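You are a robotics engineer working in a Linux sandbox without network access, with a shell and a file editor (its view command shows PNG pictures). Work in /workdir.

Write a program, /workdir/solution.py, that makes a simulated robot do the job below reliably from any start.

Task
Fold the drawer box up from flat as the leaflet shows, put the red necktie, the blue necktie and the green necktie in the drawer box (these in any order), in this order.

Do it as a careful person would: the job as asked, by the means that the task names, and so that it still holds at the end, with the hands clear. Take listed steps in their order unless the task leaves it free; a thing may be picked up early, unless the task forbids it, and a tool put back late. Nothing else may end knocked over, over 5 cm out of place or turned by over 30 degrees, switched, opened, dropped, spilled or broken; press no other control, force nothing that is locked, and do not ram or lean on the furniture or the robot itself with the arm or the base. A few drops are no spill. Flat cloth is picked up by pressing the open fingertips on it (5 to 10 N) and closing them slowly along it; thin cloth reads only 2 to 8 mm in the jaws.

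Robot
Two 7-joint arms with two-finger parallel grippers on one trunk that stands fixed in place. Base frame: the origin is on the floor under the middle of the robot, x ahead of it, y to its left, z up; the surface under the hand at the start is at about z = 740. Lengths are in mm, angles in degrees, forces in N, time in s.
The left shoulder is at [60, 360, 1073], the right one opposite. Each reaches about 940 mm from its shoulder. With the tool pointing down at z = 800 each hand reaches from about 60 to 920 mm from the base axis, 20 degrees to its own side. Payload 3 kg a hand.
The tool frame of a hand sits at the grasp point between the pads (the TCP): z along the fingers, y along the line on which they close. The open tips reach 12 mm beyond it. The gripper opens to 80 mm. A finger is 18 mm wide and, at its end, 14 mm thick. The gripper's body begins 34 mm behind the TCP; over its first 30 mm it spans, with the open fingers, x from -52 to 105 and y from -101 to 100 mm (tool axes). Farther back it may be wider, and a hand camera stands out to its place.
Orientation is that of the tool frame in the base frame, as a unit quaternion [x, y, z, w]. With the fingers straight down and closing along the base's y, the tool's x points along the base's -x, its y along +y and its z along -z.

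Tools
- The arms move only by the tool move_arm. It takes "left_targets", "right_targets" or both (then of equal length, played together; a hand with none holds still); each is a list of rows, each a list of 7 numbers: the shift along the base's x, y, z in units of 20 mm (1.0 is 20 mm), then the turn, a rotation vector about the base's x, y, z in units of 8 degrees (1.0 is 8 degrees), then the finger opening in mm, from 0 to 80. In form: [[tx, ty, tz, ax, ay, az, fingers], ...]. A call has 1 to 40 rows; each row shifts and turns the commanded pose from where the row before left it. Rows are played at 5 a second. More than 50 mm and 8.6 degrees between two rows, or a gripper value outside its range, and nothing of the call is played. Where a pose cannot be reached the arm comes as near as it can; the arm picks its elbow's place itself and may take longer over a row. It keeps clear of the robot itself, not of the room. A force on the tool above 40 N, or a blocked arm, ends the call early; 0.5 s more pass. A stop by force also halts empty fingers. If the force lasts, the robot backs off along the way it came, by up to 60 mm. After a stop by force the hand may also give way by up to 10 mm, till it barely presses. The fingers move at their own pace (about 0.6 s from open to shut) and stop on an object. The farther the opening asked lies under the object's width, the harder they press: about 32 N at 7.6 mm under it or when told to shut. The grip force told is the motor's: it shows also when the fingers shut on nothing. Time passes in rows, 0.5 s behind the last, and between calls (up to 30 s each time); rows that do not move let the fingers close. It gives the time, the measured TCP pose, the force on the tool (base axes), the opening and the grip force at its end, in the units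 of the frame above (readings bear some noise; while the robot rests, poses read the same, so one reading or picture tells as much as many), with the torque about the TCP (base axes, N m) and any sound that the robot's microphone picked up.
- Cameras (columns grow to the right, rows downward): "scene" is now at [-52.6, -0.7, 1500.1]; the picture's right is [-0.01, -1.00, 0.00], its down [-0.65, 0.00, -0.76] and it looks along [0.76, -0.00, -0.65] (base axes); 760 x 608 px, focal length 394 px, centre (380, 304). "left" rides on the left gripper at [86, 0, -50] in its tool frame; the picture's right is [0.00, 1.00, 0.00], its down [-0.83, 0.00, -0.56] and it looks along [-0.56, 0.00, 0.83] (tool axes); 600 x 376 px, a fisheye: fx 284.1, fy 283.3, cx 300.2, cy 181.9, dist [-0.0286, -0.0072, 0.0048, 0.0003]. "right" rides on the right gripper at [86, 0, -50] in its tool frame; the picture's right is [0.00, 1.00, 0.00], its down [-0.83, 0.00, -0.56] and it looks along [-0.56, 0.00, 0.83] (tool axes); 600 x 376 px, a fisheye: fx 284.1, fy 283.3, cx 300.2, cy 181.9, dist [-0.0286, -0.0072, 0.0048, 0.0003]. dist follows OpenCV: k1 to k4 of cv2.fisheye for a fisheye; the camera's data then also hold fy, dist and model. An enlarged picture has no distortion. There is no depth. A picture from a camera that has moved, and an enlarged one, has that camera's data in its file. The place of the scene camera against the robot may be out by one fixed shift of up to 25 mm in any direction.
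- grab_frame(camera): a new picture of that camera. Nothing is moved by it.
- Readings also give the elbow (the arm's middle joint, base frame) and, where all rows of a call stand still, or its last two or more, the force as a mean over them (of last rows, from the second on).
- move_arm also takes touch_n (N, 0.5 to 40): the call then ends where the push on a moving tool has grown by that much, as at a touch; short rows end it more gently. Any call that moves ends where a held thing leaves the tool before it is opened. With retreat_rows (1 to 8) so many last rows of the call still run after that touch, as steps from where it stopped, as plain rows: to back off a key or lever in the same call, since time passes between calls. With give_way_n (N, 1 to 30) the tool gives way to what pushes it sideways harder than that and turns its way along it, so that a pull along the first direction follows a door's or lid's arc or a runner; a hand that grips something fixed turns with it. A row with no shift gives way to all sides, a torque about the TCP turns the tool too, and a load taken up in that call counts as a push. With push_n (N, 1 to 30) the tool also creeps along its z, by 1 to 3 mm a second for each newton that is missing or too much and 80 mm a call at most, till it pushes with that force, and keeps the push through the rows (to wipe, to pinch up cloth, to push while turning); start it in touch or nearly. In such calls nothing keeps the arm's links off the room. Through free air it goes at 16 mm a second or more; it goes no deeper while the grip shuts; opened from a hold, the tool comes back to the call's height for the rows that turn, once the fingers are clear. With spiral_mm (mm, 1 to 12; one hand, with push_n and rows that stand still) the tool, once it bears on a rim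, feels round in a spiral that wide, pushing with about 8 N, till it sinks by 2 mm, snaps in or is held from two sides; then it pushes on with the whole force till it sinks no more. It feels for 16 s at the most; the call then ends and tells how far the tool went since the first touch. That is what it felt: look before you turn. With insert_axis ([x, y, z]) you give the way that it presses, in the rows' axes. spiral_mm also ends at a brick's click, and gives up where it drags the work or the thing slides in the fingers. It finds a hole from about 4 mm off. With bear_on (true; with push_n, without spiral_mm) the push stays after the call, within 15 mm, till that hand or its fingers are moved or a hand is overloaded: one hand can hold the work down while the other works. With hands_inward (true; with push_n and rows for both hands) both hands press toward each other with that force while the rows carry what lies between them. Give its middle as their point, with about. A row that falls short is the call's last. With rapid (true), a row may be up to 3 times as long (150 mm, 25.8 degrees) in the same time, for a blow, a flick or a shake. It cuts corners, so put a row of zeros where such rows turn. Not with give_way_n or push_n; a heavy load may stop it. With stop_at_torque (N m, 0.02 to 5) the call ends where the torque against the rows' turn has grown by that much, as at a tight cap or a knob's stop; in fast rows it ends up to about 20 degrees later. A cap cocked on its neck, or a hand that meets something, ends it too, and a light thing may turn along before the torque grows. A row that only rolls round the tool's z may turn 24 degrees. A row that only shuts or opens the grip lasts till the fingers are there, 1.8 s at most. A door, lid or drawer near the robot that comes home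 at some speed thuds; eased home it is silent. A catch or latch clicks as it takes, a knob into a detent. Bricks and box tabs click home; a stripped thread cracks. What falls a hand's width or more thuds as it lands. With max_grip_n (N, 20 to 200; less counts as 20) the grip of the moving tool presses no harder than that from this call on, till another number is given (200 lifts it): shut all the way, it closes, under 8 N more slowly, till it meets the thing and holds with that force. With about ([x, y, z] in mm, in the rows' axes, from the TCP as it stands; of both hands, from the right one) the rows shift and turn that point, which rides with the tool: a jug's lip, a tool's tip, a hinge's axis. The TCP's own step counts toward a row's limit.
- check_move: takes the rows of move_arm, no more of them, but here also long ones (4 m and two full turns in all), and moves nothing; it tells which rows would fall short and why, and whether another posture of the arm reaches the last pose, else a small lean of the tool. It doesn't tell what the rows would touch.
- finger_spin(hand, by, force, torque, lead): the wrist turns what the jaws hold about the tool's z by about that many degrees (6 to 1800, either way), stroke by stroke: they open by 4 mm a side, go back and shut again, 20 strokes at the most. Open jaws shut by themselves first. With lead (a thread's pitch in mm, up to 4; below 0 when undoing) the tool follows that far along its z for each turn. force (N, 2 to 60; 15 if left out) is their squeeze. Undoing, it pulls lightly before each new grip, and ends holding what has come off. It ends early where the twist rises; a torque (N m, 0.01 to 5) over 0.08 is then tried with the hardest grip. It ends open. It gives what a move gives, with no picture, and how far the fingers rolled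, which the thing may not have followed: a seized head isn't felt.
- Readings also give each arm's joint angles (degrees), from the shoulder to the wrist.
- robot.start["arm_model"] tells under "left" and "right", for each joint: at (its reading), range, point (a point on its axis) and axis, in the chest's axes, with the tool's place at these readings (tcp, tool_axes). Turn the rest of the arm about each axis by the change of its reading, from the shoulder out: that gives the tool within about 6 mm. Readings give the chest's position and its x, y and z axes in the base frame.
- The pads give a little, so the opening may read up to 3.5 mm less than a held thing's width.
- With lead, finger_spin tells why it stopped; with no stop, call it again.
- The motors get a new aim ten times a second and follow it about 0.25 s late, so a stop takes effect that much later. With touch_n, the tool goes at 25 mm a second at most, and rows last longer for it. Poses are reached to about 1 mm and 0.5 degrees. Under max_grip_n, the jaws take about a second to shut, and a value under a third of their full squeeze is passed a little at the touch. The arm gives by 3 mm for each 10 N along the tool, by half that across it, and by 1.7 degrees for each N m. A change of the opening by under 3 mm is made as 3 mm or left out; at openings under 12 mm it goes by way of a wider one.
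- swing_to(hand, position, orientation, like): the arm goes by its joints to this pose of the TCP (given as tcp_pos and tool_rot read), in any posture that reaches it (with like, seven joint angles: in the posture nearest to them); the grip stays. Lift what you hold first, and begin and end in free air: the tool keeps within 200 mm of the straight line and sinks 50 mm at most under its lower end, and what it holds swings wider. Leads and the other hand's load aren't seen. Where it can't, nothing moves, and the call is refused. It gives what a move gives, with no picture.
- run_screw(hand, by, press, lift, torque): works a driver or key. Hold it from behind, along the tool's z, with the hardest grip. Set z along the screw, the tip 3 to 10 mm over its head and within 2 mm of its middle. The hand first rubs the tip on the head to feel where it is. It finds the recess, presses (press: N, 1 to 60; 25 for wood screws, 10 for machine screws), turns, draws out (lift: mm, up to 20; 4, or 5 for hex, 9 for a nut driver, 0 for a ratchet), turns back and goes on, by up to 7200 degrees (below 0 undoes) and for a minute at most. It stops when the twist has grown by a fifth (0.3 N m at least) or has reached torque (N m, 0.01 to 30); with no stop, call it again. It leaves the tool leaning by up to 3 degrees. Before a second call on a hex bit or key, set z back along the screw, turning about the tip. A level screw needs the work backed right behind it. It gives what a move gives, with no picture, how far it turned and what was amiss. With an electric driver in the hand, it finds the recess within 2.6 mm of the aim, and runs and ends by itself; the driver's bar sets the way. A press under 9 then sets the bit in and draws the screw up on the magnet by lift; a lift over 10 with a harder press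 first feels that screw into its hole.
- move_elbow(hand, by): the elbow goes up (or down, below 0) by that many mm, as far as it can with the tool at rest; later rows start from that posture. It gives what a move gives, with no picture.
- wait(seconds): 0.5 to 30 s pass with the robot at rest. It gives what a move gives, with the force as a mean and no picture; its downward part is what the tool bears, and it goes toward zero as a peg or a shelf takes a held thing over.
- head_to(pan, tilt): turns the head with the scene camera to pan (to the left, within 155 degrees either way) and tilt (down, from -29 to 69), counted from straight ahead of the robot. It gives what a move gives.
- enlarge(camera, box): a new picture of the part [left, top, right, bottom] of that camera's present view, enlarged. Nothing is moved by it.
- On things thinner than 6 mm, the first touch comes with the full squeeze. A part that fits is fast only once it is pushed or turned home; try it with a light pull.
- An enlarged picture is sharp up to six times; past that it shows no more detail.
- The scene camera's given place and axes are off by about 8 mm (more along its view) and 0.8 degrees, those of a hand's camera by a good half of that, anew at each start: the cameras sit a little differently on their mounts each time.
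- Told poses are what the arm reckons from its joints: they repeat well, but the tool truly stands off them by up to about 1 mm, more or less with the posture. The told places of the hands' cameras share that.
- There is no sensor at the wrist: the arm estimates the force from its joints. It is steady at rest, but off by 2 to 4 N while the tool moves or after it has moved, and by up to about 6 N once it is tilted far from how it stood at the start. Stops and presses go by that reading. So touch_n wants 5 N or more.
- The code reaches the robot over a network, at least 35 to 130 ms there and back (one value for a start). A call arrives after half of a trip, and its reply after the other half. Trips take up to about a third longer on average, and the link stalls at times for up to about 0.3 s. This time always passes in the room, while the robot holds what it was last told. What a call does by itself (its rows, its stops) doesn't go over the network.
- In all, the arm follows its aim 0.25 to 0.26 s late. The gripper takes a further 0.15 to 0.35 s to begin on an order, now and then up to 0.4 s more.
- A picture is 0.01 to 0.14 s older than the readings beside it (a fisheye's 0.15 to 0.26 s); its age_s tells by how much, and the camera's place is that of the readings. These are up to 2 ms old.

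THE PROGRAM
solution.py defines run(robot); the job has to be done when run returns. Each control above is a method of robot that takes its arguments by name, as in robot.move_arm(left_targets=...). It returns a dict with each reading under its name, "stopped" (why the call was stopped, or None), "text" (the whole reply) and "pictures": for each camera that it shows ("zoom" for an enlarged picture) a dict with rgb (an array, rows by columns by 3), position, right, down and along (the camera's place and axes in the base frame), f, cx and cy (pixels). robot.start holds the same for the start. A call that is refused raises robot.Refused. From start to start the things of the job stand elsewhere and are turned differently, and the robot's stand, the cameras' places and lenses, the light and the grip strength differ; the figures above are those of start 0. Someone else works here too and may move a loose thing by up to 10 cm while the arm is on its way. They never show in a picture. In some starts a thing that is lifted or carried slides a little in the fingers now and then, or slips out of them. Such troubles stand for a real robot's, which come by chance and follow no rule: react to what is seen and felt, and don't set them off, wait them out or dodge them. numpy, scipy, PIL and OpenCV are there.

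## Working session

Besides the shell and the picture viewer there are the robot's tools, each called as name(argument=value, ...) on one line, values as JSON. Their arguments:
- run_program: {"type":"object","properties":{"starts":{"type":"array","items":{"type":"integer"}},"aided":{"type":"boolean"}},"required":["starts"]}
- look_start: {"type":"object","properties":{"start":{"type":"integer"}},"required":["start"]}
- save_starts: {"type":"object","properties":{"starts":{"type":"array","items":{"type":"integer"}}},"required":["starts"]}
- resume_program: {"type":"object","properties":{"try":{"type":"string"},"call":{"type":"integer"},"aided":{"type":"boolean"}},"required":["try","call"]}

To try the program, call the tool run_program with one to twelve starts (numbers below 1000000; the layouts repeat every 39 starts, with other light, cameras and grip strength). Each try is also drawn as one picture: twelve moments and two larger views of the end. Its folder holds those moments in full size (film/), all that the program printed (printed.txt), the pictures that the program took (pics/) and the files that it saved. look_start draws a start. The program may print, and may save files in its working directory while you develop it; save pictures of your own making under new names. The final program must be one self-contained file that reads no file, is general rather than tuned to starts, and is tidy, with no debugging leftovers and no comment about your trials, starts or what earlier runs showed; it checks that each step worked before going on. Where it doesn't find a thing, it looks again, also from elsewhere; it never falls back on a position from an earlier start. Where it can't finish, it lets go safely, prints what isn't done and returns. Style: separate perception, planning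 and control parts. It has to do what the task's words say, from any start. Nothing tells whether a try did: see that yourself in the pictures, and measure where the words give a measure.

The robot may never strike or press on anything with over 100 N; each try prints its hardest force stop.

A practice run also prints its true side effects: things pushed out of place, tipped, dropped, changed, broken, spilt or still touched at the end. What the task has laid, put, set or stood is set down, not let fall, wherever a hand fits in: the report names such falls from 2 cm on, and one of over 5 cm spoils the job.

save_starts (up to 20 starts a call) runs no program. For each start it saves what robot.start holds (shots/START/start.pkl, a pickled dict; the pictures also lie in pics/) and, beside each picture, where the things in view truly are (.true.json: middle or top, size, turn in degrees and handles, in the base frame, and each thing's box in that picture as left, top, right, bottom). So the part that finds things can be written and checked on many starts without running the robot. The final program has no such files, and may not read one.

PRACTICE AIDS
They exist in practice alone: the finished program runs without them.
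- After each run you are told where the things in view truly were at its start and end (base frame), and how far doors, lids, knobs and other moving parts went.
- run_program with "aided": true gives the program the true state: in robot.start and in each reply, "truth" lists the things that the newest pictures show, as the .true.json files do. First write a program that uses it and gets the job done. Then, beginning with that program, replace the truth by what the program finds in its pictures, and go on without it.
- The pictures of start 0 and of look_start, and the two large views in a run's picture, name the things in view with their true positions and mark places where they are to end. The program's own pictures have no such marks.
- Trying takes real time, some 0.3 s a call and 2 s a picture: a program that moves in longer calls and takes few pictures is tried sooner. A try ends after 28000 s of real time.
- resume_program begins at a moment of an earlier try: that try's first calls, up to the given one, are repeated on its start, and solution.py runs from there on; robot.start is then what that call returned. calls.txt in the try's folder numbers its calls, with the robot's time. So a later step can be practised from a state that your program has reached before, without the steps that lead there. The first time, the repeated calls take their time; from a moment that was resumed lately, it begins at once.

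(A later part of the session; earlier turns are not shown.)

```bash
cd /workdir && ls && wc -l src/*.py && head -60 runs/056_start53/log.txt
```

```text
__pycache__
build
build.sh
dev
pics
runs
shots
solution.py
src
start0
view
   75 src/a_head.py
  285 src/b_view.py
  144 src/c_table.py
  265 src/d_plan.py
  161 src/e_hand.py
  394 src/f_job.py
 1324 total
#1 [4] swing:899<rest:920<rest:942 r [ 400.1 -450.  1000.2] F[-0.2  0.1  0.2] g79.9 q3=1 oF2 | 703,120,741 y-179 t0   
#2 [6] swing:899<rest:920<rest:943 l [ 343.8  642.7 1000.2] F[ 0.9 -0.6  0.6] g79.9 q3=-1 oF1 | 703,120,741 y-179 t0   
#3 [8] survey:988 | 703,120,741 y-179 t0   
#4 [8] grab:452<survey:990 | 703,120,741 y-179 t0   
#5 [8] enlarge:465<zoom:462<survey:991 | 703,120,741 y-179 t0   
#6 [13] swing:899<view_from:957 l [ 642.   -15.9 1045. ] F[ 0.6 -0.3  0.2] g79.9 q3=0 oF2 | 703,120,741 y-179 t0   
#7 [14] jaws:867<view_from:958 l [ 642.   -15.8 1044.9] F[ 0.6 -0.3  0.3] g79.9 q3=0 oF2 | 703,120,741 y-179 t0   
#8 [14] grab:452<view_from:959 | 703,120,741 y-179 t0   
#9 [17] swing:899<view_from:957 l [ 576.2  106.6 1044.4] F[-0.5  0.  -0.7] g79.9 q3=2 oF1 | 703,120,741 y-179 t0   
#10 [18] jaws:867<view_from:958 l [ 575.9  106.4 1044.9] F[ 0.1 -0.6  0.1] g79.9 q3=2 oF1 | 703,120,741 y-179 t0   
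#11 [18] grab:452<view_from:959 | 703,120,741 y-179 t0   
#12 [21] swing:899<view_from:957 l [ 686.6  276.8 1045. ] F[ 0.5 -1.2  0.9] g79.9 q3=1 oF0 | 703,120,741 y-179 t0   
#13 [22] jaws:867<view_from:958 l [ 686.5  276.5 1045.1] F[ 0.6 -1.4  0.9] g79.9 q3=1 oF0 | 703,120,741 y-179 t0   
#14 [22] grab:452<view_from:959 | 703,120,741 y-179 t0   
#15 [25] swing:899<view_from:957 l [ 735.2  115.  1044.7] F[1.3 0.2 1.1] g79.9 q3=2 oF1 | 703,120,741 y-179 t0   
#16 [26] jaws:867<view_from:958 l [ 735.2  115.1 1044.8] F[1.  0.4 1. ] g79.9 q3=2 oF1 | 703,120,741 y-179 t0   
#17 [26] grab:452<view_from:959 | 703,120,741 y-179 t0   
#18 [29] swing:899<rest:920<rest:943 l [342.7 643.  999.5] F[ 1.7 -0.5  0.9] g79.9 q3=-1 oF1 | 703,120,741 y-179 t0   
TABLE edge 510.0 703.2,120.2 y1.2  | 703,120,741 y-179 t0  {'scene': array([-13.9,  -4.5,  -5.6,   0.6,  -0. ,  -0.6]), 'left': array([ 2.1,  0.8, -8.9, -0.3, -0. , -0.2]), 'right': array([0., 0., 0., 0., 0., 0.])}
PLAN edge_spot 606 120 room 304
#19 [35] swing:899<hover:911<reach:963 l [853.9 123.7 875.2] F[ 0.9 -0.5  0.8] g79.9 q3=-0 oF1 | 703,120,741 y-179 t0   
#20 [35] enlarge:465<new_teal:472<nt:1409<check_unmoved:968 | 703,120,741 y-179 t0   
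NEWTEAL 0
#21 [37] descend:915<reach:965 l [852.2 124.2 830.4] F[ 1.1 -1.6  0.4] g79.9 q3=-0 oF2 | 703,120,741 y-179 t0   
#22 [38] descend:916<reach:965 l [851.3 124.8 815.4] F[ 0.5 -1.3  1.5] g79.9 q3=-1 oF2 | 703,120,741 y-179 t0   row 3 (row 3: the arm is stretched; short by 8.0 mm and 0.0 degrees)
#23 [39] let_go:924<let_go:948 | 703,120,741 y-179 t0   
#24 [40] jaws:867<let_go:926<let_go:948 l [851.3 124.8 815.5] F[ 0.5 -1.3  1.5] g79.9 q3=-1 oF2 | 703,120,741 y-179 t0   
#25 [42] shift:864<let_go:927<let_go:948 l [846.  124.7 860.1] F[ 0.1 -1.3 -0.1] g79.9 q3=-1 oF2 | 703,120,741 y-179 t0   
#26 [42] rise:893<let_go:928<let_go:948 l [846.7 124.5 875.1] F[0.4 0.2 0.2] g79.9 q3=-1 oF2 | 703,120,741 y-179 t0   
#27 [44] let_go:924<let_go:948 | 703,120,741 y-179 t0   
#28 [47] swing:899<rest:920<rest:943 l [342.8 643.4 999.8] F[ 2.4 -0.9  0.9] g79.9 q3=-1 oF2 | 703,120,741 y-179 t0   
#29 [47] enlarge:465<zoom:462<locate:496<locate:1381<look:954 | 703,120,741 y-179 t0   
LOOK0 #29 [47] 703.2,120.2 y1.2  sup1.00 err 0.2,0.2,0.2 | 703,120,741 y-179 t0 
PLAN edge_spot 606 120 room 304
REFUSED swing_to it found no way there; nothing moved {'hand': 'left', 'position': [855.6996192647198, 123.44414375693117, 875.0], 'orientation': [-0.010771033235476698, 0.9985714458801519, 0.0005644859324551641, 0.05233291193403434], 'like': [16.952960606652503, 75.47159729719714, 0.0, 26.75677187974845, -1.9679554859549901, 71.84626233567396, 18.709208967760336]}
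#30 [54] swing:903<hover:911<reach:963 l [853.4 124.6 874.6] F[ 0.4 -0.9  0. ] g79.9 q3=-6 oF2 | 703,120,741 y-179 t0   
#31 [54] enlarge:465<new_teal:472<nt:1409<check_unmoved:968 | 703,120,741 y-179 t0   
NEWTEAL 0
#32 [55] descend:915<reach:965 l [853.6 124.8 874.9] F[ 0.4 -0.9  0.1] g79.9 q3=-6 oF2 | 703,120,741 y-179 t0   row 4 (row 4: the arm is stretched; short by 15.0 mm and 0.0 degrees)
#33 [56] let_go:924<let_go:948 | 703,120,741 y-179 t0   
#34 [57] let_go:924<let_go:948 | 703,120,741 y-179 t0   
#35 [61] swing:899<rest:920<rest:943 l [342.5 643.2 999.7] F[ 1.5 -0.6  1.1] g79.9 q3=-2 oF2 | 703,120,741 y-179 t0   
#36 [61] enlarge:465<zoom:462<locate:496<locate:1381<look:954 | 703,120,741 y-179 t0   
LOOK1 #36 [61] 703.1,120.1 y1.2  sup1.00 err 0.1,0.1,0.2 | 703,120,741 y-179 t0 
PLAN edge_spot 606 120 room 304
REFUSED swing_to it found no way there; nothing moved {'hand': 'left', 'position': [855.5689926063845, 123.40282791161901, 875.0], 'orientation': [-0.010715768977506956, 0.9985720404554482, 0.0005615896554212449, 0.05233294309440523], 'like': [16.95835656103275, 75.47003780625968, 0.0, 26.75691229105287, -1.9677794595517144, 71.85757274283874, 18.70816774007548]}
#37 [67] swing:903<hover:911<reach:963 l [853.7 125.  874.5] F[ 1.5 -0.1  0.4] g79.9 q3=2 oF2 | 703,120,741 y-179 t0   
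#38 [67] enlarge:465<new_teal:472<nt:1409<check_unmoved:968 | 703,120,741 y-179 t0   
NEWTEAL 0
#39 [69] descend:915<reach:965 l [853.8 125.1 874.7] F[ 1.6 -0.1  0.4] g79.9 q3=2 oF2 | 703,120,741 y-179 t0   row 4 (row 4: the arm is stretched; short by 15.0 mm and 0.0 degrees)
#40 [70] let_go:924<let_go:948 | 703,120,741 y-179 t0   
#41 [71] let_go:924<let_go:948 | 703,120,741 y-179 t0   
#42 [75] swing:899<rest:920<rest:943 l [ 343.   643.1 1000.3] F[ 1.4 -0.3  1.3] g79.9 q3=-1 oF2 | 703,120,741 y-179 t0   
#43 [75] enlarge:465<zoom:462<locate:496<locate:1381<look:954 | 703,120,741 y-179 t0   
LOOK2 #43 [75] 703.2,120.1 y1.2  sup1.00 err 0.2,0.1,0.2 | 703,120,741 y-179 t0 
PLAN edge_spot 606 120 room 304
#44 [80] swing:899<hover:911<reach:963 l [853.3 123.8 875.6] F[0.7 0.8 0.7] g79.9 q3=-0 oF2 | 703,120,741 y-179 t0   
#45 [80] enlarge:465<new_teal:472<nt:1409<check_unmoved:968 | 703,120,741 y-179 t0   
NEWTEAL 0
#46 [82] descend:915<reach:965 l [852.3 124.5 831.2] F[ 1.2  0.1 -0.4] g79.9 q3=-2 oF1 | 703,120,741 y-179 t0   
```

```bash
cd /workdir && cat src/a_head.py src/d_plan.py
```

```text
"""Fold the drawer box up from flat and stand the three rolled neckties in it.

Units are mm, degrees and newtons. In a box frame, u runs along the box to the right,
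v across it away from the robot, and z up from the table.
"""
import cv2
import numpy as np
from scipy.ndimage import map_coordinates
from scipy.optimize import least_squares
from scipy.spatial.transform import Rotation

X, Y, Z = np.eye(3)
TABLE = 740.0
STAND_FRONT = 160.0     # the robot's own stand reaches this far at table height

# The cut of the blank, measured to the middle of the card.
CARD = 3.0
WALL_V = 71.5       # creases of the long walls
WALL_H = 63.3
EAR_U = 125.0       # creases of the ears
END_U = 128.2       # creases of the outer end walls
OUTER_H, ROLL_W, INNER_H = 63.1, 6.8, 61.0
TABS = 2            # each end wall locks with so many clicks
FLAP_END = END_U + OUTER_H + ROLL_W + INNER_H

TIES = ('red', 'blue', 'green')
TIE_RADIUS, TIE_HEIGHT, BOARD_HEIGHT = 25.5, 54.0, 9.0
TIE_DEPTH = 375.0   # ties are sought this far in from the table's edge, short of the leaflet's green drawings


class Failed(Exception):
    """A step did not have its effect."""


def sin(angle):
    return np.sin(np.radians(angle))


def cos(angle):
    return np.cos(np.radians(angle))


def heading(vector):
    return np.degrees(np.arctan2(vector[1], vector[0]))


def wrapped(angle, period=360):
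    return (angle + period / 2) % period - period / 2


class Frame:
    """A place and a turn on the table."""

    def __init__(self, x, y, yaw):
        self.x, self.y, self.yaw = float(x), float(y), float(yaw)
        self.centre = np.array([x, y, TABLE])
        self.u = np.array([sin(yaw), -cos(yaw), 0])
        self.v = np.array([cos(yaw), sin(yaw), 0])

    def at(self, u, v, z=0):
        return self.centre + self.u * u + self.v * v + Z * z

    def to_base(self, points):
        return self.centre + np.asarray(points) @ [self.u, self.v, Z]

    def to_local(self, points):
        return (np.asarray(points) - self.centre) @ np.transpose([self.u, self.v, Z])

    def toward(self, other, share):
        x, y, _ = self.centre + (other.centre - self.centre) * share
        return Frame(x, y, self.yaw + (other.yaw - self.yaw) * share)

    def distance(self, other):
        return np.linalg.norm(self.centre - other.centre)


# ---------------------------------------------------------------- planning

SHOULDER = {'left': np.array([60.0, 360.0, 1073.0]), 'right': np.array([60.0, -360.0, 1073.0])}
WRIST = 207.0                       # from the TCP back to the wrist
NEAREST, FARTHEST = 305.0, 772.0    # the wrist's range from its shoulder, seen from above
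TIP, FINGER_HALF, FINGER_THICK = 12.0, 9.0, 14.0
TRAVEL = TABLE + 135                # the hands pass over the box and the ties at this height
SWEEP_U = 152.0                     # here the right hand has one finger on a long wall and one clear of the ear


class Pose:
    """A TCP place, a yaw (not wrapped), a lean (a level vector, the way the wrist leans) and an opening.

    At yaw 0 the fingers close along y and the hand's camera is on the robot's side.
    """

    def __init__(self, place, yaw, lean=(0, 0, 0), gap=80):
        self.place, self.yaw = np.array(place, float), float(yaw)
        self.lean, self.gap = np.array(lean, float), float(gap)

    @property
    def rotation(self):
        return (Rotation.from_rotvec(np.cross(Z, self.lean), degrees=True)
                * Rotation.from_euler('z', self.yaw, degrees=True) * Rotation.from_quat([0, 1, 0, 0]))

    def but(self, **changes):
        return Pose(**{**vars(self), **changes})

    def moved(self, shift):
        return self.but(place=self.place + shift)

    def at_height(self, z):
        return self.but(place=[*self.place[:2], z])

    def with_point(self, tool_point):
        """The pose that has this point of the tool where this one has its TCP."""
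        return self.moved(-self.rotation.apply(tool_point))

    def toward(self, other, share):
        return Pose(self.place + (other.place - self.place) * share, self.yaw + (other.yaw - self.yaw) * share,
                    self.lean + (other.lean - self.lean) * share, other.gap)

    def turn_to(self, other):
        return np.hypot(other.yaw - self.yaw, np.linalg.norm(other.lean - self.lean))

    def wrist_range(self, hand):
        return np.linalg.norm((self.place - self.rotation.apply(Z) * WRIST - SHOULDER[hand])[:2])


REST = {'left': Pose([343, 643, 1000], 0), 'right': Pose([400, -450, 1000], 90)}


def level(yaw):
    return np.array([cos(yaw), sin(yaw), 0])


def elbow_up(start, hand, pose):
    """The joint angles that reach the pose with the elbow straight over the arm."""
    model = start['arm_model'][hand]

    def misfit(angles):
        place, rotation = np.array(model['tcp']), Rotation.from_matrix(np.transpose(model['tool_axes']))
        joints = zip(np.insert(angles, 2, 0) - model['at'], model['point'], model['axis'])
        for change, point, axis in reversed(list(joints)):
            turn = Rotation.from_rotvec(np.multiply(axis, change), degrees=True)
            place, rotation = point + turn.apply(place - point), turn * rotation
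        return np.r_[start['chest position'] + place - pose.place, 300 * (rotation * pose.rotation.inv()).as_rotvec()]
    sign, bearing = 1 if hand == 'right' else -1, heading(pose.place - SHOULDER[hand])
    return np.insert(least_squares(misfit, [sign * bearing, 30, 100, 0, 50, sign * (bearing - pose.yaw)]).x, 2, 0)


def least_lean(hand, pose, direction, most=14):
    """The least lean along the direction that brings the pose within reach."""
    return next((lean for lean in range(most)
                 if pose.but(lean=pose.lean + direction * lean).wrist_range(hand) <= FARTHEST), most)


def survey_poses(frame):
    return [Pose(frame.at(0, 0, 305) - level(yaw) * offset, yaw)
            for yaw, offset in ((70, 130), (0, 110), (-90, 170), (-170, 50))]


def lack(value, wanted):
    return max(0.0, wanted - value)


def crowding(table, box, spot, margin):
    """How much the box, slid straight to the spot, lacks of the margin to other things."""
    rim = box.frame.to_local(box.rim())
    return sum(lack(table.clearance(box.frame.toward(spot, share).to_base(rim)), margin * share)
               for share in (0.25, 0.5, 0.75, 1))


def edge_spot(table, box):
    """Where the near long wall hangs over the table's edge, and the right hand has room in front of it."""
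    def cost(spot):
        cramped = lack(sweep_pose(spot, 0).wrist_range('left'), 220)
        return 50 * crowding(table, box, spot, 20) + 3 * cramped + abs(spot.y - box.frame.y)
    return min((Frame(table.edge + WALL_V + 25, y, 0) for y in np.arange(120, 520, 6)), key=cost)


def overhangs(table, frame):
    insets = [frame.at(SWEEP_U + side * 50, -WALL_V)[0] - table.edge for side in SIDES]
    return abs(frame.yaw) < 7 and 10 < min(insets) and max(insets) < 38


def spots(table, inset):
    return [Frame(x, y, 0) for x in np.arange(table.edge + inset, table.edge + 220, 10)
            for y in np.arange(-100, 600, 10)]


def work_spot(table, box):
    """Where both hands can work on the left end of the box."""
    def cost(spot):
        reach = (lack(ear_pose(spot, -1, 78, 0, 85).wrist_range('left'), NEAREST)
                 + lack(FARTHEST, Pose(spot.at(EAR_U, 0), 0).wrist_range('right')) / 4)
        hemmed = lack(table.clearance([spot.at(u, 175) for u in (-175, -125, -75)]), 20)
        return 50 * crowding(table, box, spot, 20) + 8 * (reach + hemmed) + spot.distance(Frame(480, 200, 0))
    return min(spots(table, WALL_V + 18), key=cost)


def turning_spot(table, near):
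    """Where the box can swing round with its flaps out."""
    def cost(spot):
        hemmed = lack(table.clearance(spot.centre), np.hypot(FLAP_END, WALL_V) + 15)
        reach = lack(Pose(spot.at(0, -95), 0).wrist_range('left'), NEAREST)
        return 20 * hemmed + 8 * reach + 2 * lack(spot.x - table.edge, 80) + spot.distance(near)
    return min(spots(table, 45), key=cost)


def loading_spot(table, box):
    """Where the right hand reaches into all of the folded box."""
    def cost(spot):
        beyond = lack(FARTHEST, Pose(spot.at(*SLOTS[0]), 0).wrist_range('right'))
        return (50 * crowding(table, box, spot, 22) + 4 * beyond + 100 * lack(40, beyond)
                + spot.distance(box.frame) + 5 * abs(spot.yaw - box.frame.yaw))
    turned = [Frame(spot.x, spot.y, yaw) for yaw in (0, 25) for spot in spots(table, WALL_V + 14)]
    return min([box.frame, *turned], key=cost)


def rear_push_pose(frame, back):
    """The open fingertips on the table, so far behind the flat blank's far edge."""
    return Pose(frame.at(0, WALL_V + WALL_H + back, -0.3), frame.yaw, -frame.v * 6).with_point([FINGER_HALF, 0, TIP])


def sweep_pose(frame, angle):
    """The right finger under the near wall, when it stands at this angle.

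    The finger creeps toward the crease on its way up, so that its friction does not lift the floor.
    """
    radial, normal = -frame.v * cos(angle) + Z * sin(angle), frame.v * sin(angle) + Z * cos(angle)
    free_edge = frame.at(SWEEP_U, -WALL_V, CARD / 2) + radial * WALL_H - normal * CARD / 2
    slope, overlap = max(angle, 45), np.interp(angle, [0, 45, 70], [10, 14, 16])
    tip = free_edge + (frame.v * cos(slope) - Z * sin(slope)) * overlap
    return Pose(tip, frame.yaw + 180, -frame.v * 45).with_point([FINGER_HALF, 0, TIP])


def way_under_wall(frame):
    """From the right, down past the near wall's free edge and in under it."""
    under = sweep_pose(frame, 0).moved(-Z * 10)
    outside = under.moved(-frame.v * 17)
    return [outside.moved(frame.u * 90 + Z * 185), outside.moved(frame.u * 15 + Z * 50), outside, under]


def wall_grip(frame, side, u, angle, height):
    """Jaws across a long wall that stands at this angle; the hand's camera is on the box's right."""
    rise = side * frame.v * cos(angle) + Z * sin(angle)
    return Pose(frame.at(u, side * WALL_V, CARD / 2) + rise * height, frame.yaw + 90, side * frame.v * (90 - angle), 0)


def carrying_way(box, stops):
    """The left hand's poses that slide the box by a raised long wall through the stops."""
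    frames = [box.frame]
    for stop in stops:
        start = frames[-1]
        count = int(max(abs(stop.yaw - start.yaw) / 6, stop.distance(start) / 15)) + 1
        frames += [start.toward(stop, (k + 1) / count) for k in range(count)]
    side = -1 if box.folds['wall', -1] > min(65, box.folds['wall', 1]) else 1
    angle = np.clip(90 - 0.4 * (90 - box.folds['wall', side]), 84, 90)
    height = np.clip(WALL_H * sin(box.folds['wall', side]) - 6, 42, 56)

    def way(u):
        return [wall_grip(frame, side, u, angle, height).but(yaw=frame.yaw + 90 * side) for frame in frames]

    def cost(u):
        return 10 * lack(min(pose.wrist_range('left') for pose in way(u)), NEAREST) + abs(u)
    return way(min(range(-90, 91, 30), key=cost))


def ear_pose(frame, side, wall_angle, angle, height=43, gap=0):
    """Jaws across a left ear that is folded by this angle."""
    rise = side * frame.v * cos(wall_angle) + Z * sin(wall_angle)
    inward = Z * cos(wall_angle) - side * frame.v * sin(wall_angle)
    root = frame.at(-EAR_U, side * WALL_V, CARD / 2)
    return Pose(root + rise * height + 48 * (inward * sin(angle) - frame.u * cos(angle)),
                frame.yaw + side * (angle - 90), side * frame.v * (90 - wall_angle), gap)


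def wedge_pose(frame, out, z, lean):
    """The left fingertips as a wedge, so far outside the left end's crease."""
    return Pose(frame.at(-END_U - out, -25, z), frame.yaw + 90, -frame.u * lean, 10).with_point([FINGER_HALF, 0, TIP])


def tongs_pose(frame, out, z, lean, gap, tool_point):
    """The left jaws astride the left end, with a point of the tool so far outside its crease."""
    return Pose(frame.at(-END_U - out, 0, z), frame.yaw, -frame.u * lean, gap).with_point(tool_point)


def rolling_way(frame, bent):
    """The inner finger tips the end flap over its top creases, then the closing tongs roll it down inside.

    A flap that is bent over already is met lower down.
    """
    def inner(out, z):
        return tongs_pose(frame, out, z, 45, 60, [0, -30 - FINGER_THICK, TIP])

    def outer(z, lean, gap):
        return tongs_pose(frame, 3.5, z, lean, gap, [0, gap / 2, TIP])
    approach = [inner(140, 150), inner(115, 90), inner(90, 82)]
    arcs = ([inner(114 * cos(angle), 114 * sin(angle)) for angle in range(45, 91, 5)]
            + [inner(56 * cos(angle) - 3.5, 56 * sin(angle) + 66) for angle in range(100, 131, 10)])
    tip_over = [*([inner(50, 88), outer(36, 45, 60)] if bent else arcs), outer(50, 45, 60)]
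    roll = [outer(*stage) for stage in ((50, 38, 60), (48, 31, 56), (46, 24, 56), (43, 17, 52), (40, 10, 52),
                                        (37, 4, 47), (33, 0, 43), (30, 0, 38), (28, 0, 33), (27, 0, 29), (27, 0, 26))
            for _ in range(2)]
    return approach, tip_over, roll


SLOTS = [(-48, 0), (16, 0), (80, 0)]


def depth_in_box(frame, point):
    """How far the point lies inside the box's walls; below zero it is outside."""
    u, v, _ = frame.to_local(point)
    return min(EAR_U - abs(u), WALL_V - abs(v))


def spacing(point, others):
    return min([np.inf] + [np.linalg.norm((point - other)[:2]) for other in others])


def free_slot(frame, ties):
    """The first place in the box that is clear of the ties."""
    places = [frame.at(u, v) for u, v in SLOTS + [(u, v) for v in (0, -18, 18) for u in range(80, -85, -8)]]
    return max(places, key=lambda place: min(2 * TIE_RADIUS + 7, spacing(place, ties)))


def tie_poses(frame, tie, others, height):
    """The right hand's poses at a tie and at a slot. Both lean alike, so that the tie stays upright."""
    def cost(pose):
        fingers = [pose.place + level(pose.yaw + 90) * side * (pose.gap + FINGER_THICK) / 2 for side in SIDES]
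        sign = np.sign(depth_in_box(frame, pose.place))
        room = min(min(sign * depth_in_box(frame, finger), spacing(finger, others) - TIE_RADIUS) for finger in fingers)
        wrist = pose.wrist_range('right')
        return (20 * (lack(FARTHEST, wrist) + lack(wrist, NEAREST)) + 5 * lack(room, 20)
                + np.linalg.norm(pose.lean) + abs(pose.yaw - frame.yaw - 90) / 20)

    def best(place, lean, gap):
        return min((Pose(place, yaw, -level(yaw) * lean, gap) for yaw in frame.yaw + np.arange(-15, 166, 15)), key=cost)
    pick, place = [*tie[:2], TABLE + height], free_slot(frame, others) + Z * (height + CARD)
    return min(([best(pick, lean, 80), best(place, lean, 64)] for lean in range(-8, 15, 2)),
               key=lambda poses: sum(map(cost, poses)))
```

```bash
cd /workdir && cat src/e_hand.py
```

```text
# ---------------------------------------------------------------- control

class Blocked(Failed):
    """A move was stopped by force or fell short."""


class Hand:
    """One arm. `aim` follows the pose that the robot was last told to hold."""

    def __init__(self, robot, name):
        self.robot, self.name = robot, name
        self.other, self.held_width, self.clicks = None, 0, 0
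        self.reading = robot.start
        self.aim = REST[name].but(gap=min(80, self.gap))
        self.take_measured()

    def read(self, key):
        return np.array(self.reading[f'{self.name}_{key}'], float)

    @property
    def gap(self):
        return float(self.read('finger_gap'))

    def measured(self):
        rotation = Rotation.from_quat(self.read('tool_rot'))
        back = -rotation.apply(Z)
        lean = level(heading(back)) * np.degrees(np.arccos(np.clip(back[2], -1, 1)))
        closing = (Rotation.from_rotvec(np.cross(Z, lean), degrees=True).inv() * rotation).apply(Y)
        yaw = self.aim.yaw + wrapped(heading(closing) - 90 - self.aim.yaw)
        return Pose(self.read('tcp_pos'), yaw, lean, self.aim.gap)

    def take_measured(self):
        self.aim = self.measured()

    def note(self, reply):
        self.reading = self.other.reading = reply
        self.clicks += (reply.get('heard') or '').count('click')
        return reply

    def split(self, way, step):
        poses, last = [], self.aim
        for pose in way:
            count = int(np.ceil(max(1, np.linalg.norm(pose.place - last.place) / step, last.turn_to(pose) / 7.6)))
            poses += [last.toward(pose, (k + 1) / count) for k in range(count)]
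            last = pose
        return poses

    def targets(self, poses):
        return {f'{self.name}_targets': [
            np.r_[(pose.place - last.place) / 20, (pose.rotation * last.rotation.inv()).as_rotvec(degrees=True) / 8,
                  pose.gap].tolist() for last, pose in zip([self.aim, *poses], poses)]}

    def reaches(self, way):
        return 'fall short' not in self.robot.check_move(**self.targets(way))['text']

    def play(self, poses, **options):
        reply = self.note(self.robot.move_arm(**self.targets(poses), **options))
        self.aim = poses[-1]
        return reply['stopped']

    def go(self, *way, step=40, holding=False, slack=12, **options):
        """Move through the poses in rows of at most `step`. Returns whether a touch ended the move."""
        poses = self.split(way, step)
        while poses:
            stopped = self.play(poses[:40], **options)
            now = self.measured()
            if holding and not stopped and self.gap < self.held_width / 2:
                raise Failed(f'the {self.name} hand lost its hold')
            if not stopped:
                poses = poses[40:]
                miss = now.place - self.aim.place
                if 'push_n' in options:
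                    along = self.aim.rotation.apply(Z)
                    self.aim = self.aim.moved(along * (miss @ along))
                elif np.linalg.norm(miss) > slack or now.turn_to(self.aim) > 10:
                    self.take_measured()
                    raise Blocked(f'the {self.name} hand fell short')
                continue
            done = int(np.argmin([np.linalg.norm(pose.place - now.place) + pose.turn_to(now) for pose in poses[:40]]))
            self.aim = poses[done]
            self.take_measured()
            self.other.take_measured()
            if 'held thing' in stopped and not holding:
                poses = self.split(poses[done:], step)
            elif 'held thing' in stopped:
                raise Failed(f'the {self.name} hand lost its hold')
            elif 'touch_n' in options and 'limit' not in stopped:
                return True
            else:
                raise Blocked(stopped)
        return False

    def shift(self, vector, **options):
        return self.go(self.aim.moved(vector), **options)

    def jaws(self, gap, rows=5, **options):
        self.go(*[self.aim.but(gap=gap)] * rows, **options)

    def grip(self, thinnest, thickest, what, force=200):
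        self.jaws(0, 7, max_grip_n=force)
        if not thinnest < self.gap < thickest:
            raise Failed(f'the {self.name} hand has not got {what}')
        self.held_width = self.gap

    def press(self, force, **options):
        self.go(*[self.aim] * 5, push_n=6)
        self.go(*[self.aim] * 5, push_n=force, **options)

    def feel_down(self, z):
        """Lower what is held, at most to this height, till it bears. A touch is believed when it repeats."""
        for _ in range(4):
            start = self.aim.place[2]
            if not self.go(self.aim.at_height(z), step=3, holding=True, touch_n=7) or start - self.aim.place[2] < 3:
                return

    def lift_off(self, height=35):
        """Rise from a press, which has left the robot's own aim lower than ours."""
        self.shift(Z * height, slack=25)
        self.aim = self.aim.but(place=self.measured().place)

    def rise(self, z=TRAVEL):
        if self.aim.place[2] < z - 1:
            self.go(self.aim.at_height(z), slack=25)

    def swing(self, pose):
        """Cross free air by the joints, which brings the elbow up and the robot's aim back to ours."""
        self.rise()
        try:
            reply = self.note(self.robot.swing_to(
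                hand=self.name, position=pose.place.tolist(), orientation=pose.rotation.as_quat().tolist(),
                like=elbow_up(self.robot.start, self.name, pose).tolist()))
        except self.robot.Refused:
            self.go(pose, pose, slack=40)
        else:
            self.aim = pose.but(gap=self.aim.gap)
            if not reply['stopped']:
                return
        self.take_measured()

    def hover(self, pose, z=TRAVEL):
        self.swing(pose.at_height(z))

    def descend(self, pose):
        """Come down with the fingers set, slowly from the height of the walls on."""
        self.go(*[self.aim.but(gap=pose.gap)] * 3, pose.at_height(max(pose.place[2], TABLE + 90)), step=20)
        self.go(pose, step=8)

    def rest(self):
        if np.linalg.norm(self.aim.place - REST[self.name].place) > 5:
            self.swing(REST[self.name])

    def let_go(self):
        """Open and back out along the fingers, whatever the hand was doing."""
        self.note(self.robot.wait(seconds=0.5))
        if self.measured().place[2] < TRAVEL - 10:
            self.jaws(min(80, self.gap + 14), slack=100)
            self.shift(-self.aim.rotation.apply(Z) * 45, step=15, slack=100)
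            self.rise()
```

```bash
cd /workdir && cat src/f_job.py
```

```text
class Job:
    """The steps of the work. Each one looks, acts, looks again and is repeated if it had no effect."""

    def __init__(self, robot):
        self.robot, self.eyes = robot, Eyes(robot)
        self.left, self.right = Hand(robot, 'left'), Hand(robot, 'right')
        self.left.other, self.right.other = self.right, self.left
        self.box = self.table = None

    def rest(self):
        self.right.rest()
        self.left.rest()

    def let_go(self):
        for hand in (self.left, self.right):
            try:
                hand.let_go()
            except Blocked as trouble:
                print(f'while letting go: {trouble}')

    def look(self, *unsure):
        self.rest()
        self.box = self.eyes.locate(self.box, unsure)

    def view_from(self, hand, pose):
        hand.swing(pose)
        hand.jaws(80, 3, slack=80)
        return self.eyes.grab(hand.name)

    def reach(self, hand, pose, z=TRAVEL):
        """Bring the hand to a pose at the box, unless the box was moved while the hand was on its way."""
        hand.hover(pose, z)
        self.check_unmoved()
        hand.descend(pose)

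    def check_unmoved(self):
        if self.eyes.new_teal(self.box) > 200:
            raise Failed('the box was moved')

    def persist(self, act, done, what, unsure=(), tries=4):
        """Act until the pictures show that it is done."""
        for _ in range(tries):
            if done():
                return
            try:
                act()
            except Failed as trouble:
                print(f'{what}: {trouble}')
                self.let_go()
            self.look(*unsure)
        if not done():
            raise Failed(f'could not {what}')

    def survey(self):
        self.rest()
        for pan, tilt in ((5, 50), (15, 46), (-5, 55)):
            self.robot.head_to(pan=pan, tilt=tilt)
            try:
                box = search_box(Box(Frame(600, 250, 0)), self.eyes.grab('scene'))
                scene = self.eyes.zoom(box.corners())
                box, _ = fit_box(box, [scene])
                views = [self.view_from(self.left, pose) for pose in survey_poses(box.frame)]
                self.rest()
                self.box = self.eyes.calibrate(box, scene, views)
            except Failed as trouble:
                print(f'find the blank: {trouble}')
                self.rest()
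                continue
            self.table = TableMap(find_table_edge(self.box, views))
            self.table.add(self.eyes.overview, self.box, shadow=12)
            return
        raise Failed('could not find the blank')

    def slide_blank(self):
        """Drag the flat blank near the table's edge, then push it there from behind, which squares it."""
        left, frame = self.left, self.box.frame
        goal = edge_spot(self.table, self.box)
        room_behind = self.table.clearance([frame.at(u, WALL_V + WALL_H + 40) for u in (-50, 0, 50)]) > 20
        if room_behind and abs(frame.yaw) < 12 and abs(goal.y - frame.y) < 20 and frame.x > goal.x + 3:
            start = rear_push_pose(frame, 10)
            self.reach(left, start.moved(Z * 4))
            left.go(start, step=2)
            self.box = self.box.at(Frame(goal.x, frame.y, 0))
            left.go(rear_push_pose(self.box.frame, 0), step=10)
            left.shift(X * 8 + Z * 30)
            return
        goal = frame.toward(Frame(goal.x + 25, goal.y, 0), 1.15)
        u = np.clip(frame.yaw * 4, -150, 150)
        start, stop = (Pose(place.at(u, 0, CARD + TIP - 4.5), place.yaw) for place in (frame, goal))
        self.reach(left, start.moved(Z * 8))
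        left.go(start, step=3)
        self.box = self.box.at(frame.toward(goal, 0.75))
        left.go(stop, step=6)
        left.shift(Z * 30)

    def fold_near_wall(self):
        """Hold the floor down and fold the wall well past upright, for it springs back."""
        left, right, frame = self.left, self.right, self.box.frame
        aside, above, *under = way_under_wall(frame)
        right.swing(aside)
        hold = Pose(frame.at(SWEEP_U - 150, 2, CARD + 2.2), frame.yaw, frame.v * 14).with_point([0, 0, TIP])
        self.reach(left, hold.moved(Z * 3))
        left.press(25, bear_on=True)
        right.go(above)
        right.go(*under, step=10)
        self.box = self.box.folded({('wall', -1): 78})
        right.go(*[sweep_pose(frame, angle) for angle in range(0, 145, 4)], step=8)
        self.robot.wait(seconds=9)
        right.go(*[sweep_pose(frame, angle) for angle in range(136, 60, -8)], step=8)
        right.go(right.aim.moved(Z * 25 - frame.v * 15), aside)
        left.lift_off()

    def carry(self, *stops):
        left = self.left
        way = carrying_way(self.box, stops)
        self.reach(left, way[0].but(gap=56))
        left.grip(1, 6, 'the wall', force=25)
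        held, start = way[0], self.box.frame
        try:
            left.go(*way[1:], holding=True)
        finally:
            turn = left.aim.yaw - held.yaw
            x, y, _ = left.aim.place + Rotation.from_euler('z', turn, degrees=True).apply(start.centre - held.place)
            self.box = self.box.at(Frame(x, y, start.yaw + turn))
        left.jaws(40)

    def move_box(self, goal):
        def there():
            return self.box.frame.distance(goal) < 10 and abs(self.box.frame.yaw - goal.yaw) < 4
        self.persist(lambda: self.carry(goal), there, 'move the box')

    def turn_box(self, goal):
        """Give the box half a turn where it has room, and leave it at the goal."""
        spot = turning_spot(self.table, goal)

        def turn():
            self.carry(Frame(spot.x, spot.y, self.box.frame.yaw), Frame(spot.x, spot.y, 180),
                       Frame(goal.x, goal.y, 180))

        def turned():
            return abs(self.box.frame.yaw - 180) < 4 and self.box.frame.distance(goal) < 10
        self.persist(turn, turned, 'turn the box')
        self.box = self.box.renamed()

    def raise_near_wall(self, place):
        """`place` brings the wall over the table's edge, where the right hand can get under it."""
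        def act():
            self.persist(place, lambda: overhangs(self.table, self.box.frame), 'reach the edge', tries=8)
            self.fold_near_wall()
        self.persist(act, lambda: self.box.folds['wall', -1] > 70, 'fold a long wall up',
                     [any_angle(('wall', -1))])

    def fold_long_walls(self):
        self.raise_near_wall(self.slide_blank)
        spot = edge_spot(self.table, self.box)
        self.turn_box(spot)
        self.raise_near_wall(lambda: self.carry(spot))

    def fold_ear(self, side):
        left, frame, folds = self.left, self.box.frame, self.box.folds
        wall, start = np.clip(folds['wall', side], 72, 90), folds['ear', -1, side]
        above = ear_pose(frame, side, wall, start, 85, 30)
        left.hover(above.but(lean=(0, 0, 0)))
        left.go(above, above, step=12)
        left.go(ear_pose(frame, side, wall, start, gap=30), step=10)
        left.grip(1, 6, 'the ear', force=20)
        self.box = self.box.folded({('ear', -1, side): 86})
        left.go(*[ear_pose(frame, side, wall, angle) for angle in np.linspace(start, 146, 28)[1:]])
        self.robot.wait(seconds=8)
        left.go(*[ear_pose(frame, side, wall, angle) for angle in np.linspace(146, 95, 10)[1:]])
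        left.jaws(30)
        left.go(ear_pose(frame, side, wall, 95, 100, 30))

    def fold_left_ears(self):
        def open_sides():
            return [side for side in SIDES if self.box.folds['ear', -1, side] < 70]

        def act():
            frame = self.box.frame
            hold = Pose(frame.at(228, 0, CARD + 0.3), frame.yaw + 90, -frame.u * 12)
            self.reach(self.right, hold.with_point([-FINGER_HALF, 0, TIP]).moved(Z * 3), TRAVEL + 30)
            self.right.press(20, bear_on=True)
            for side in open_sides():
                self.fold_ear(side)
            self.right.lift_off()
        self.persist(act, lambda: not open_sides(), 'fold the ears in',
                     [any_angle(('ear', -1, side)) for side in SIDES])

    def fold_ears(self):
        spot = work_spot(self.table, self.box)
        self.move_box(spot)
        self.fold_left_ears()
        self.turn_box(spot)
        self.fold_left_ears()

    def hold_near_wall(self):
        frame = self.box.frame
        grip = wall_grip(frame, -1, 90, np.clip(self.box.folds['wall', -1] + 1, 78, 90), 54)
        grip = grip.but(lean=grip.lean + frame.u * least_lean('right', grip, frame.u))
        self.reach(self.right, grip.but(gap=40))
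        self.right.grip(1, 6, 'the wall')

    def raise_left_end(self):
        """Tip the box so that a wedge gets under the end flap, and stand the flap up."""
        left, right, frame = self.left, self.right, self.box.frame
        self.hold_near_wall()
        grip = right.aim
        right.go(grip.but(lean=grip.lean + frame.u * 5).moved(Z * 16 + frame.u * 4), step=3, holding=True)
        left.swing(wedge_pose(frame, 160, 160, 50))
        left.descend(wedge_pose(frame, 160, 18, 50))
        left.go(wedge_pose(frame, 112, 18, 50), wedge_pose(frame, 95, 35, 50), step=8)
        right.go(grip, step=3)
        self.box = self.box.folded({('outer', -1): 50})
        left.go(*[wedge_pose(frame, 100 * cos(angle), 100 * sin(angle), np.interp(angle, [40, 105], [50, 20]))
                  for angle in range(25, 96, 5)])
        self.robot.wait(seconds=6)
        left.go(wedge_pose(frame, 60, 110, 20), wedge_pose(frame, 130, 150, 20), step=10)
        right.jaws(40)

    def draw_walls_in(self):
        """Press on the right ears and draw them together: the tabs only reach their slots between upright walls."""
        right, frame = self.right, self.box.frame
        lean = frame.u * least_lean('right', Pose(frame.at(EAR_U, 0), 0), frame.u)

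        def pose(z, gap):
            return Pose(frame.at(EAR_U + 1, 0, z), frame.yaw + 90, lean, gap).with_point([0, 0, TIP])
        self.reach(right, pose(70, 80))
        right.go(pose(65, 80), step=2)
        right.go(*[pose(z, gap) for z, gap in ((63, 72), (61, 64), (59, 56), (57, 50)) for _ in range(5)])
        right.go(*[right.aim] * 5, push_n=16, bear_on=True)

    def roll_left_end(self):
        """Roll the end flap over the ears, pinch and rock it till its tabs click, and press it home."""
        left, right, frame = self.left, self.right, self.box.frame
        last = self.box.closed(1)
        if last:
            self.hold_near_wall()
        else:
            self.draw_walls_in()

        def pinch(lean, gap=0):
            return tongs_pose(frame, 2, 37, lean, gap, [0, left.gap / 2, 3])

        def insist(pose, rows):
            try:
                left.go(*[pose] * rows, step=3)
            except Blocked as trouble:
                print(f'seat the tabs: {trouble}')
        approach, tip_over, roll = rolling_way(frame, bent=self.box.folds['roll', -1] > 25)
        left.swing(approach[0].moved(Z * 30))
        left.go(*approach)
        self.box = self.box.folded(CLOSED_END)
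        left.go(*tip_over, step=8)
        left.go(*roll, step=3)
        left.go(*[left.aim.but(gap=23)] * 2, pinch(-9, 23), step=3)
        insist(left.aim.but(gap=0).moved(-frame.u * 1.5), 6)
        for _ in range(6):
            for lean in (0, 7, 0, -9):
                insist(pinch(lean), 3)
            if left.clicks >= TABS:
                break
        left.go(*[pinch(0, 24)] * 5)
        left.shift(-Z * 6, step=3)
        left.press(22)
        left.lift_off(60)
        if last:
            right.jaws(40)
        else:
            right.lift_off()

    def close_left_end(self):
        """The end is locked if it stays shut, and its tabs have clicked or it has been pressed home twice."""
        shut = []

        def locked():
            return self.box.closed(-1) and (self.left.clicks >= TABS or shut[-1])

        def act():
            shut.append(self.box.closed(-1))
            if not shut[-1]:
                self.left.clicks = 0
            self.persist(self.raise_left_end, lambda: self.box.folds['outer', -1] > 32, 'raise an end wall',
                         [OPEN_ENDS])
            self.roll_left_end()
        self.persist(act, locked, 'lock an end wall', [[CLOSED_END, *OPEN_ENDS]], tries=5)

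    def close_ends(self):
        spot = self.box.frame
        self.close_left_end()
        self.turn_box(Frame(spot.x, spot.y, 0))
        self.close_left_end()

    def find_ties(self):
        """Each tie's middle, from the head's camera or else from the right hand's, high over the table."""
        self.look()
        edge, frame = self.table.edge, self.box.frame
        ranges = (edge - 20, edge + TIE_DEPTH), (-540, frame.y + 220)
        view = self.eyes.zoom([(x, y, TABLE + 30) for x in ranges[0] for y in ranges[1]], margin=0)
        finds = {colour: find_tie(view, colour, *ranges) for colour in TIES}
        for y in (-250, -50, frame.y - 50):
            unsure = [colour for colour in TIES if finds[colour][0] < 0.42]
            if unsure:
                view = self.view_from(self.right, Pose([edge + 100, y, TABLE + 300], 0))
                for colour in unsure:
                    finds[colour] = max(finds[colour], find_tie(view, colour, *ranges), key=lambda find: find[0])
        return {colour: tie for colour, (match, tie) in finds.items() if match > 0.25}

    def calibrate_right_camera(self):
        frame, views = self.box.frame, []
        for yaw in (90, 20):
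            views.append(self.view_from(self.right, Pose(frame.at(60, 0, 190) - level(yaw) * 90, yaw)))
        self.right.rest()
        mount = self.eyes.mounts['right']
        _, support = fit_box(self.box, views + [self.eyes.zoom(self.box.corners())], mounts=[mount])
        if support < 0.5:
            mount.error = np.zeros(6)

    def pick_tie(self, colour, tie, others, height):
        """Find the tie with the hand's camera and grip it. Returns the poses at the tie and at its slot."""
        right = self.right
        for _ in range(4):
            pick, _ = tie_poses(self.box.frame, tie, others, height)
            view = self.view_from(right, pick.at_height(TRAVEL))
            match, seen = find_tie(view, colour, (tie[0] - 130, min(tie[0] + 130, self.table.edge + TIE_DEPTH)),
                                   (tie[1] - 130, tie[1] + 130))
            if match < 0.28:
                raise Failed('it is not under the hand')
            tie, moved = seen, spacing(seen, [tie])
            if moved < 20:
                break
        pick, place = tie_poses(self.box.frame, tie, others, height)
        if not right.reaches([pick, pick.at_height(TRAVEL), place.at_height(TRAVEL), place.moved(-Z * BOARD_HEIGHT)]):
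            raise Failed('the way to the box is out of reach')
        right.go(pick.at_height(TRAVEL - 10), pick.at_height(TABLE + 90), step=15)
        if right.go(pick, step=5, touch_n=9):
            raise Failed('a finger met something')
        right.grip(2 * TIE_RADIUS - 5, TIE_HEIGHT + 6, 'the tie')
        return pick.but(gap=0), place.but(gap=0)

    def set_tie_down(self, pose):
        """Carry the tie over the walls to the pose and leave it there, if it comes to stand at that height."""
        right, z = self.right, pose.place[2]
        right.go(right.aim.at_height(z + WALL_H + 14), pose.at_height(z + WALL_H + 14), step=30, holding=True)
        right.feel_down(z - BOARD_HEIGHT - 7)
        if right.aim.place[2] > z + 25:
            raise Blocked('the tie met something on its way down')
        right.jaws(right.gap + 12)
        right.rise()

    def load_ties(self):
        self.table.add(self.eyes.grab('scene'), self.box, shadow=60)
        self.move_box(loading_spot(self.table, self.box))
        self.calibrate_right_camera()
        tried, dropped = [], set()
        while True:
            ties = self.find_ties()
            inside = [colour for colour, tie in ties.items() if depth_in_box(self.box.frame, tie) > 10]
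            waiting = [colour for colour in ties
                       if (colour not in inside or colour in dropped) and tried.count(colour) < 5]
            if not waiting:
                break
            colour = min(waiting, key=lambda colour: (colour not in inside, tried.count(colour), -ties[colour][1]))
            tie = ties.pop(colour)
            try:
                pick, place = self.pick_tie(colour, tie, list(ties.values()), 37 if colour in tried else 48)
                dropped.add(colour)
                try:
                    self.set_tie_down(place)
                except Blocked as trouble:
                    print(f'the {colour} necktie goes back: {trouble}')
                    self.set_tie_down(pick)
                dropped.remove(colour)
            except Failed as trouble:
                print(f'put the {colour} necktie in the box: {trouble}')
                self.let_go()
            tried.append(colour)
        if len(inside) < len(TIES):
            raise Failed('not seen in the box: ' + ', '.join(colour for colour in TIES if colour not in inside))


def run(robot):
    job = Job(robot)
    steps = [('find the blank', job.survey), ('fold the long walls up', job.fold_long_walls),
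             ('fold the four ears in', job.fold_ears), ('lock both end walls', job.close_ends),
             ('put the neckties in the box', job.load_ties)]
    try:
        while steps:
            steps[0][1]()
            steps.pop(0)
        job.rest()
    except (Failed, robot.Refused) as trouble:
        print(f'Stopped: {trouble}. Not done: ' + ', '.join(name for name, _ in steps))
        job.let_go()
```

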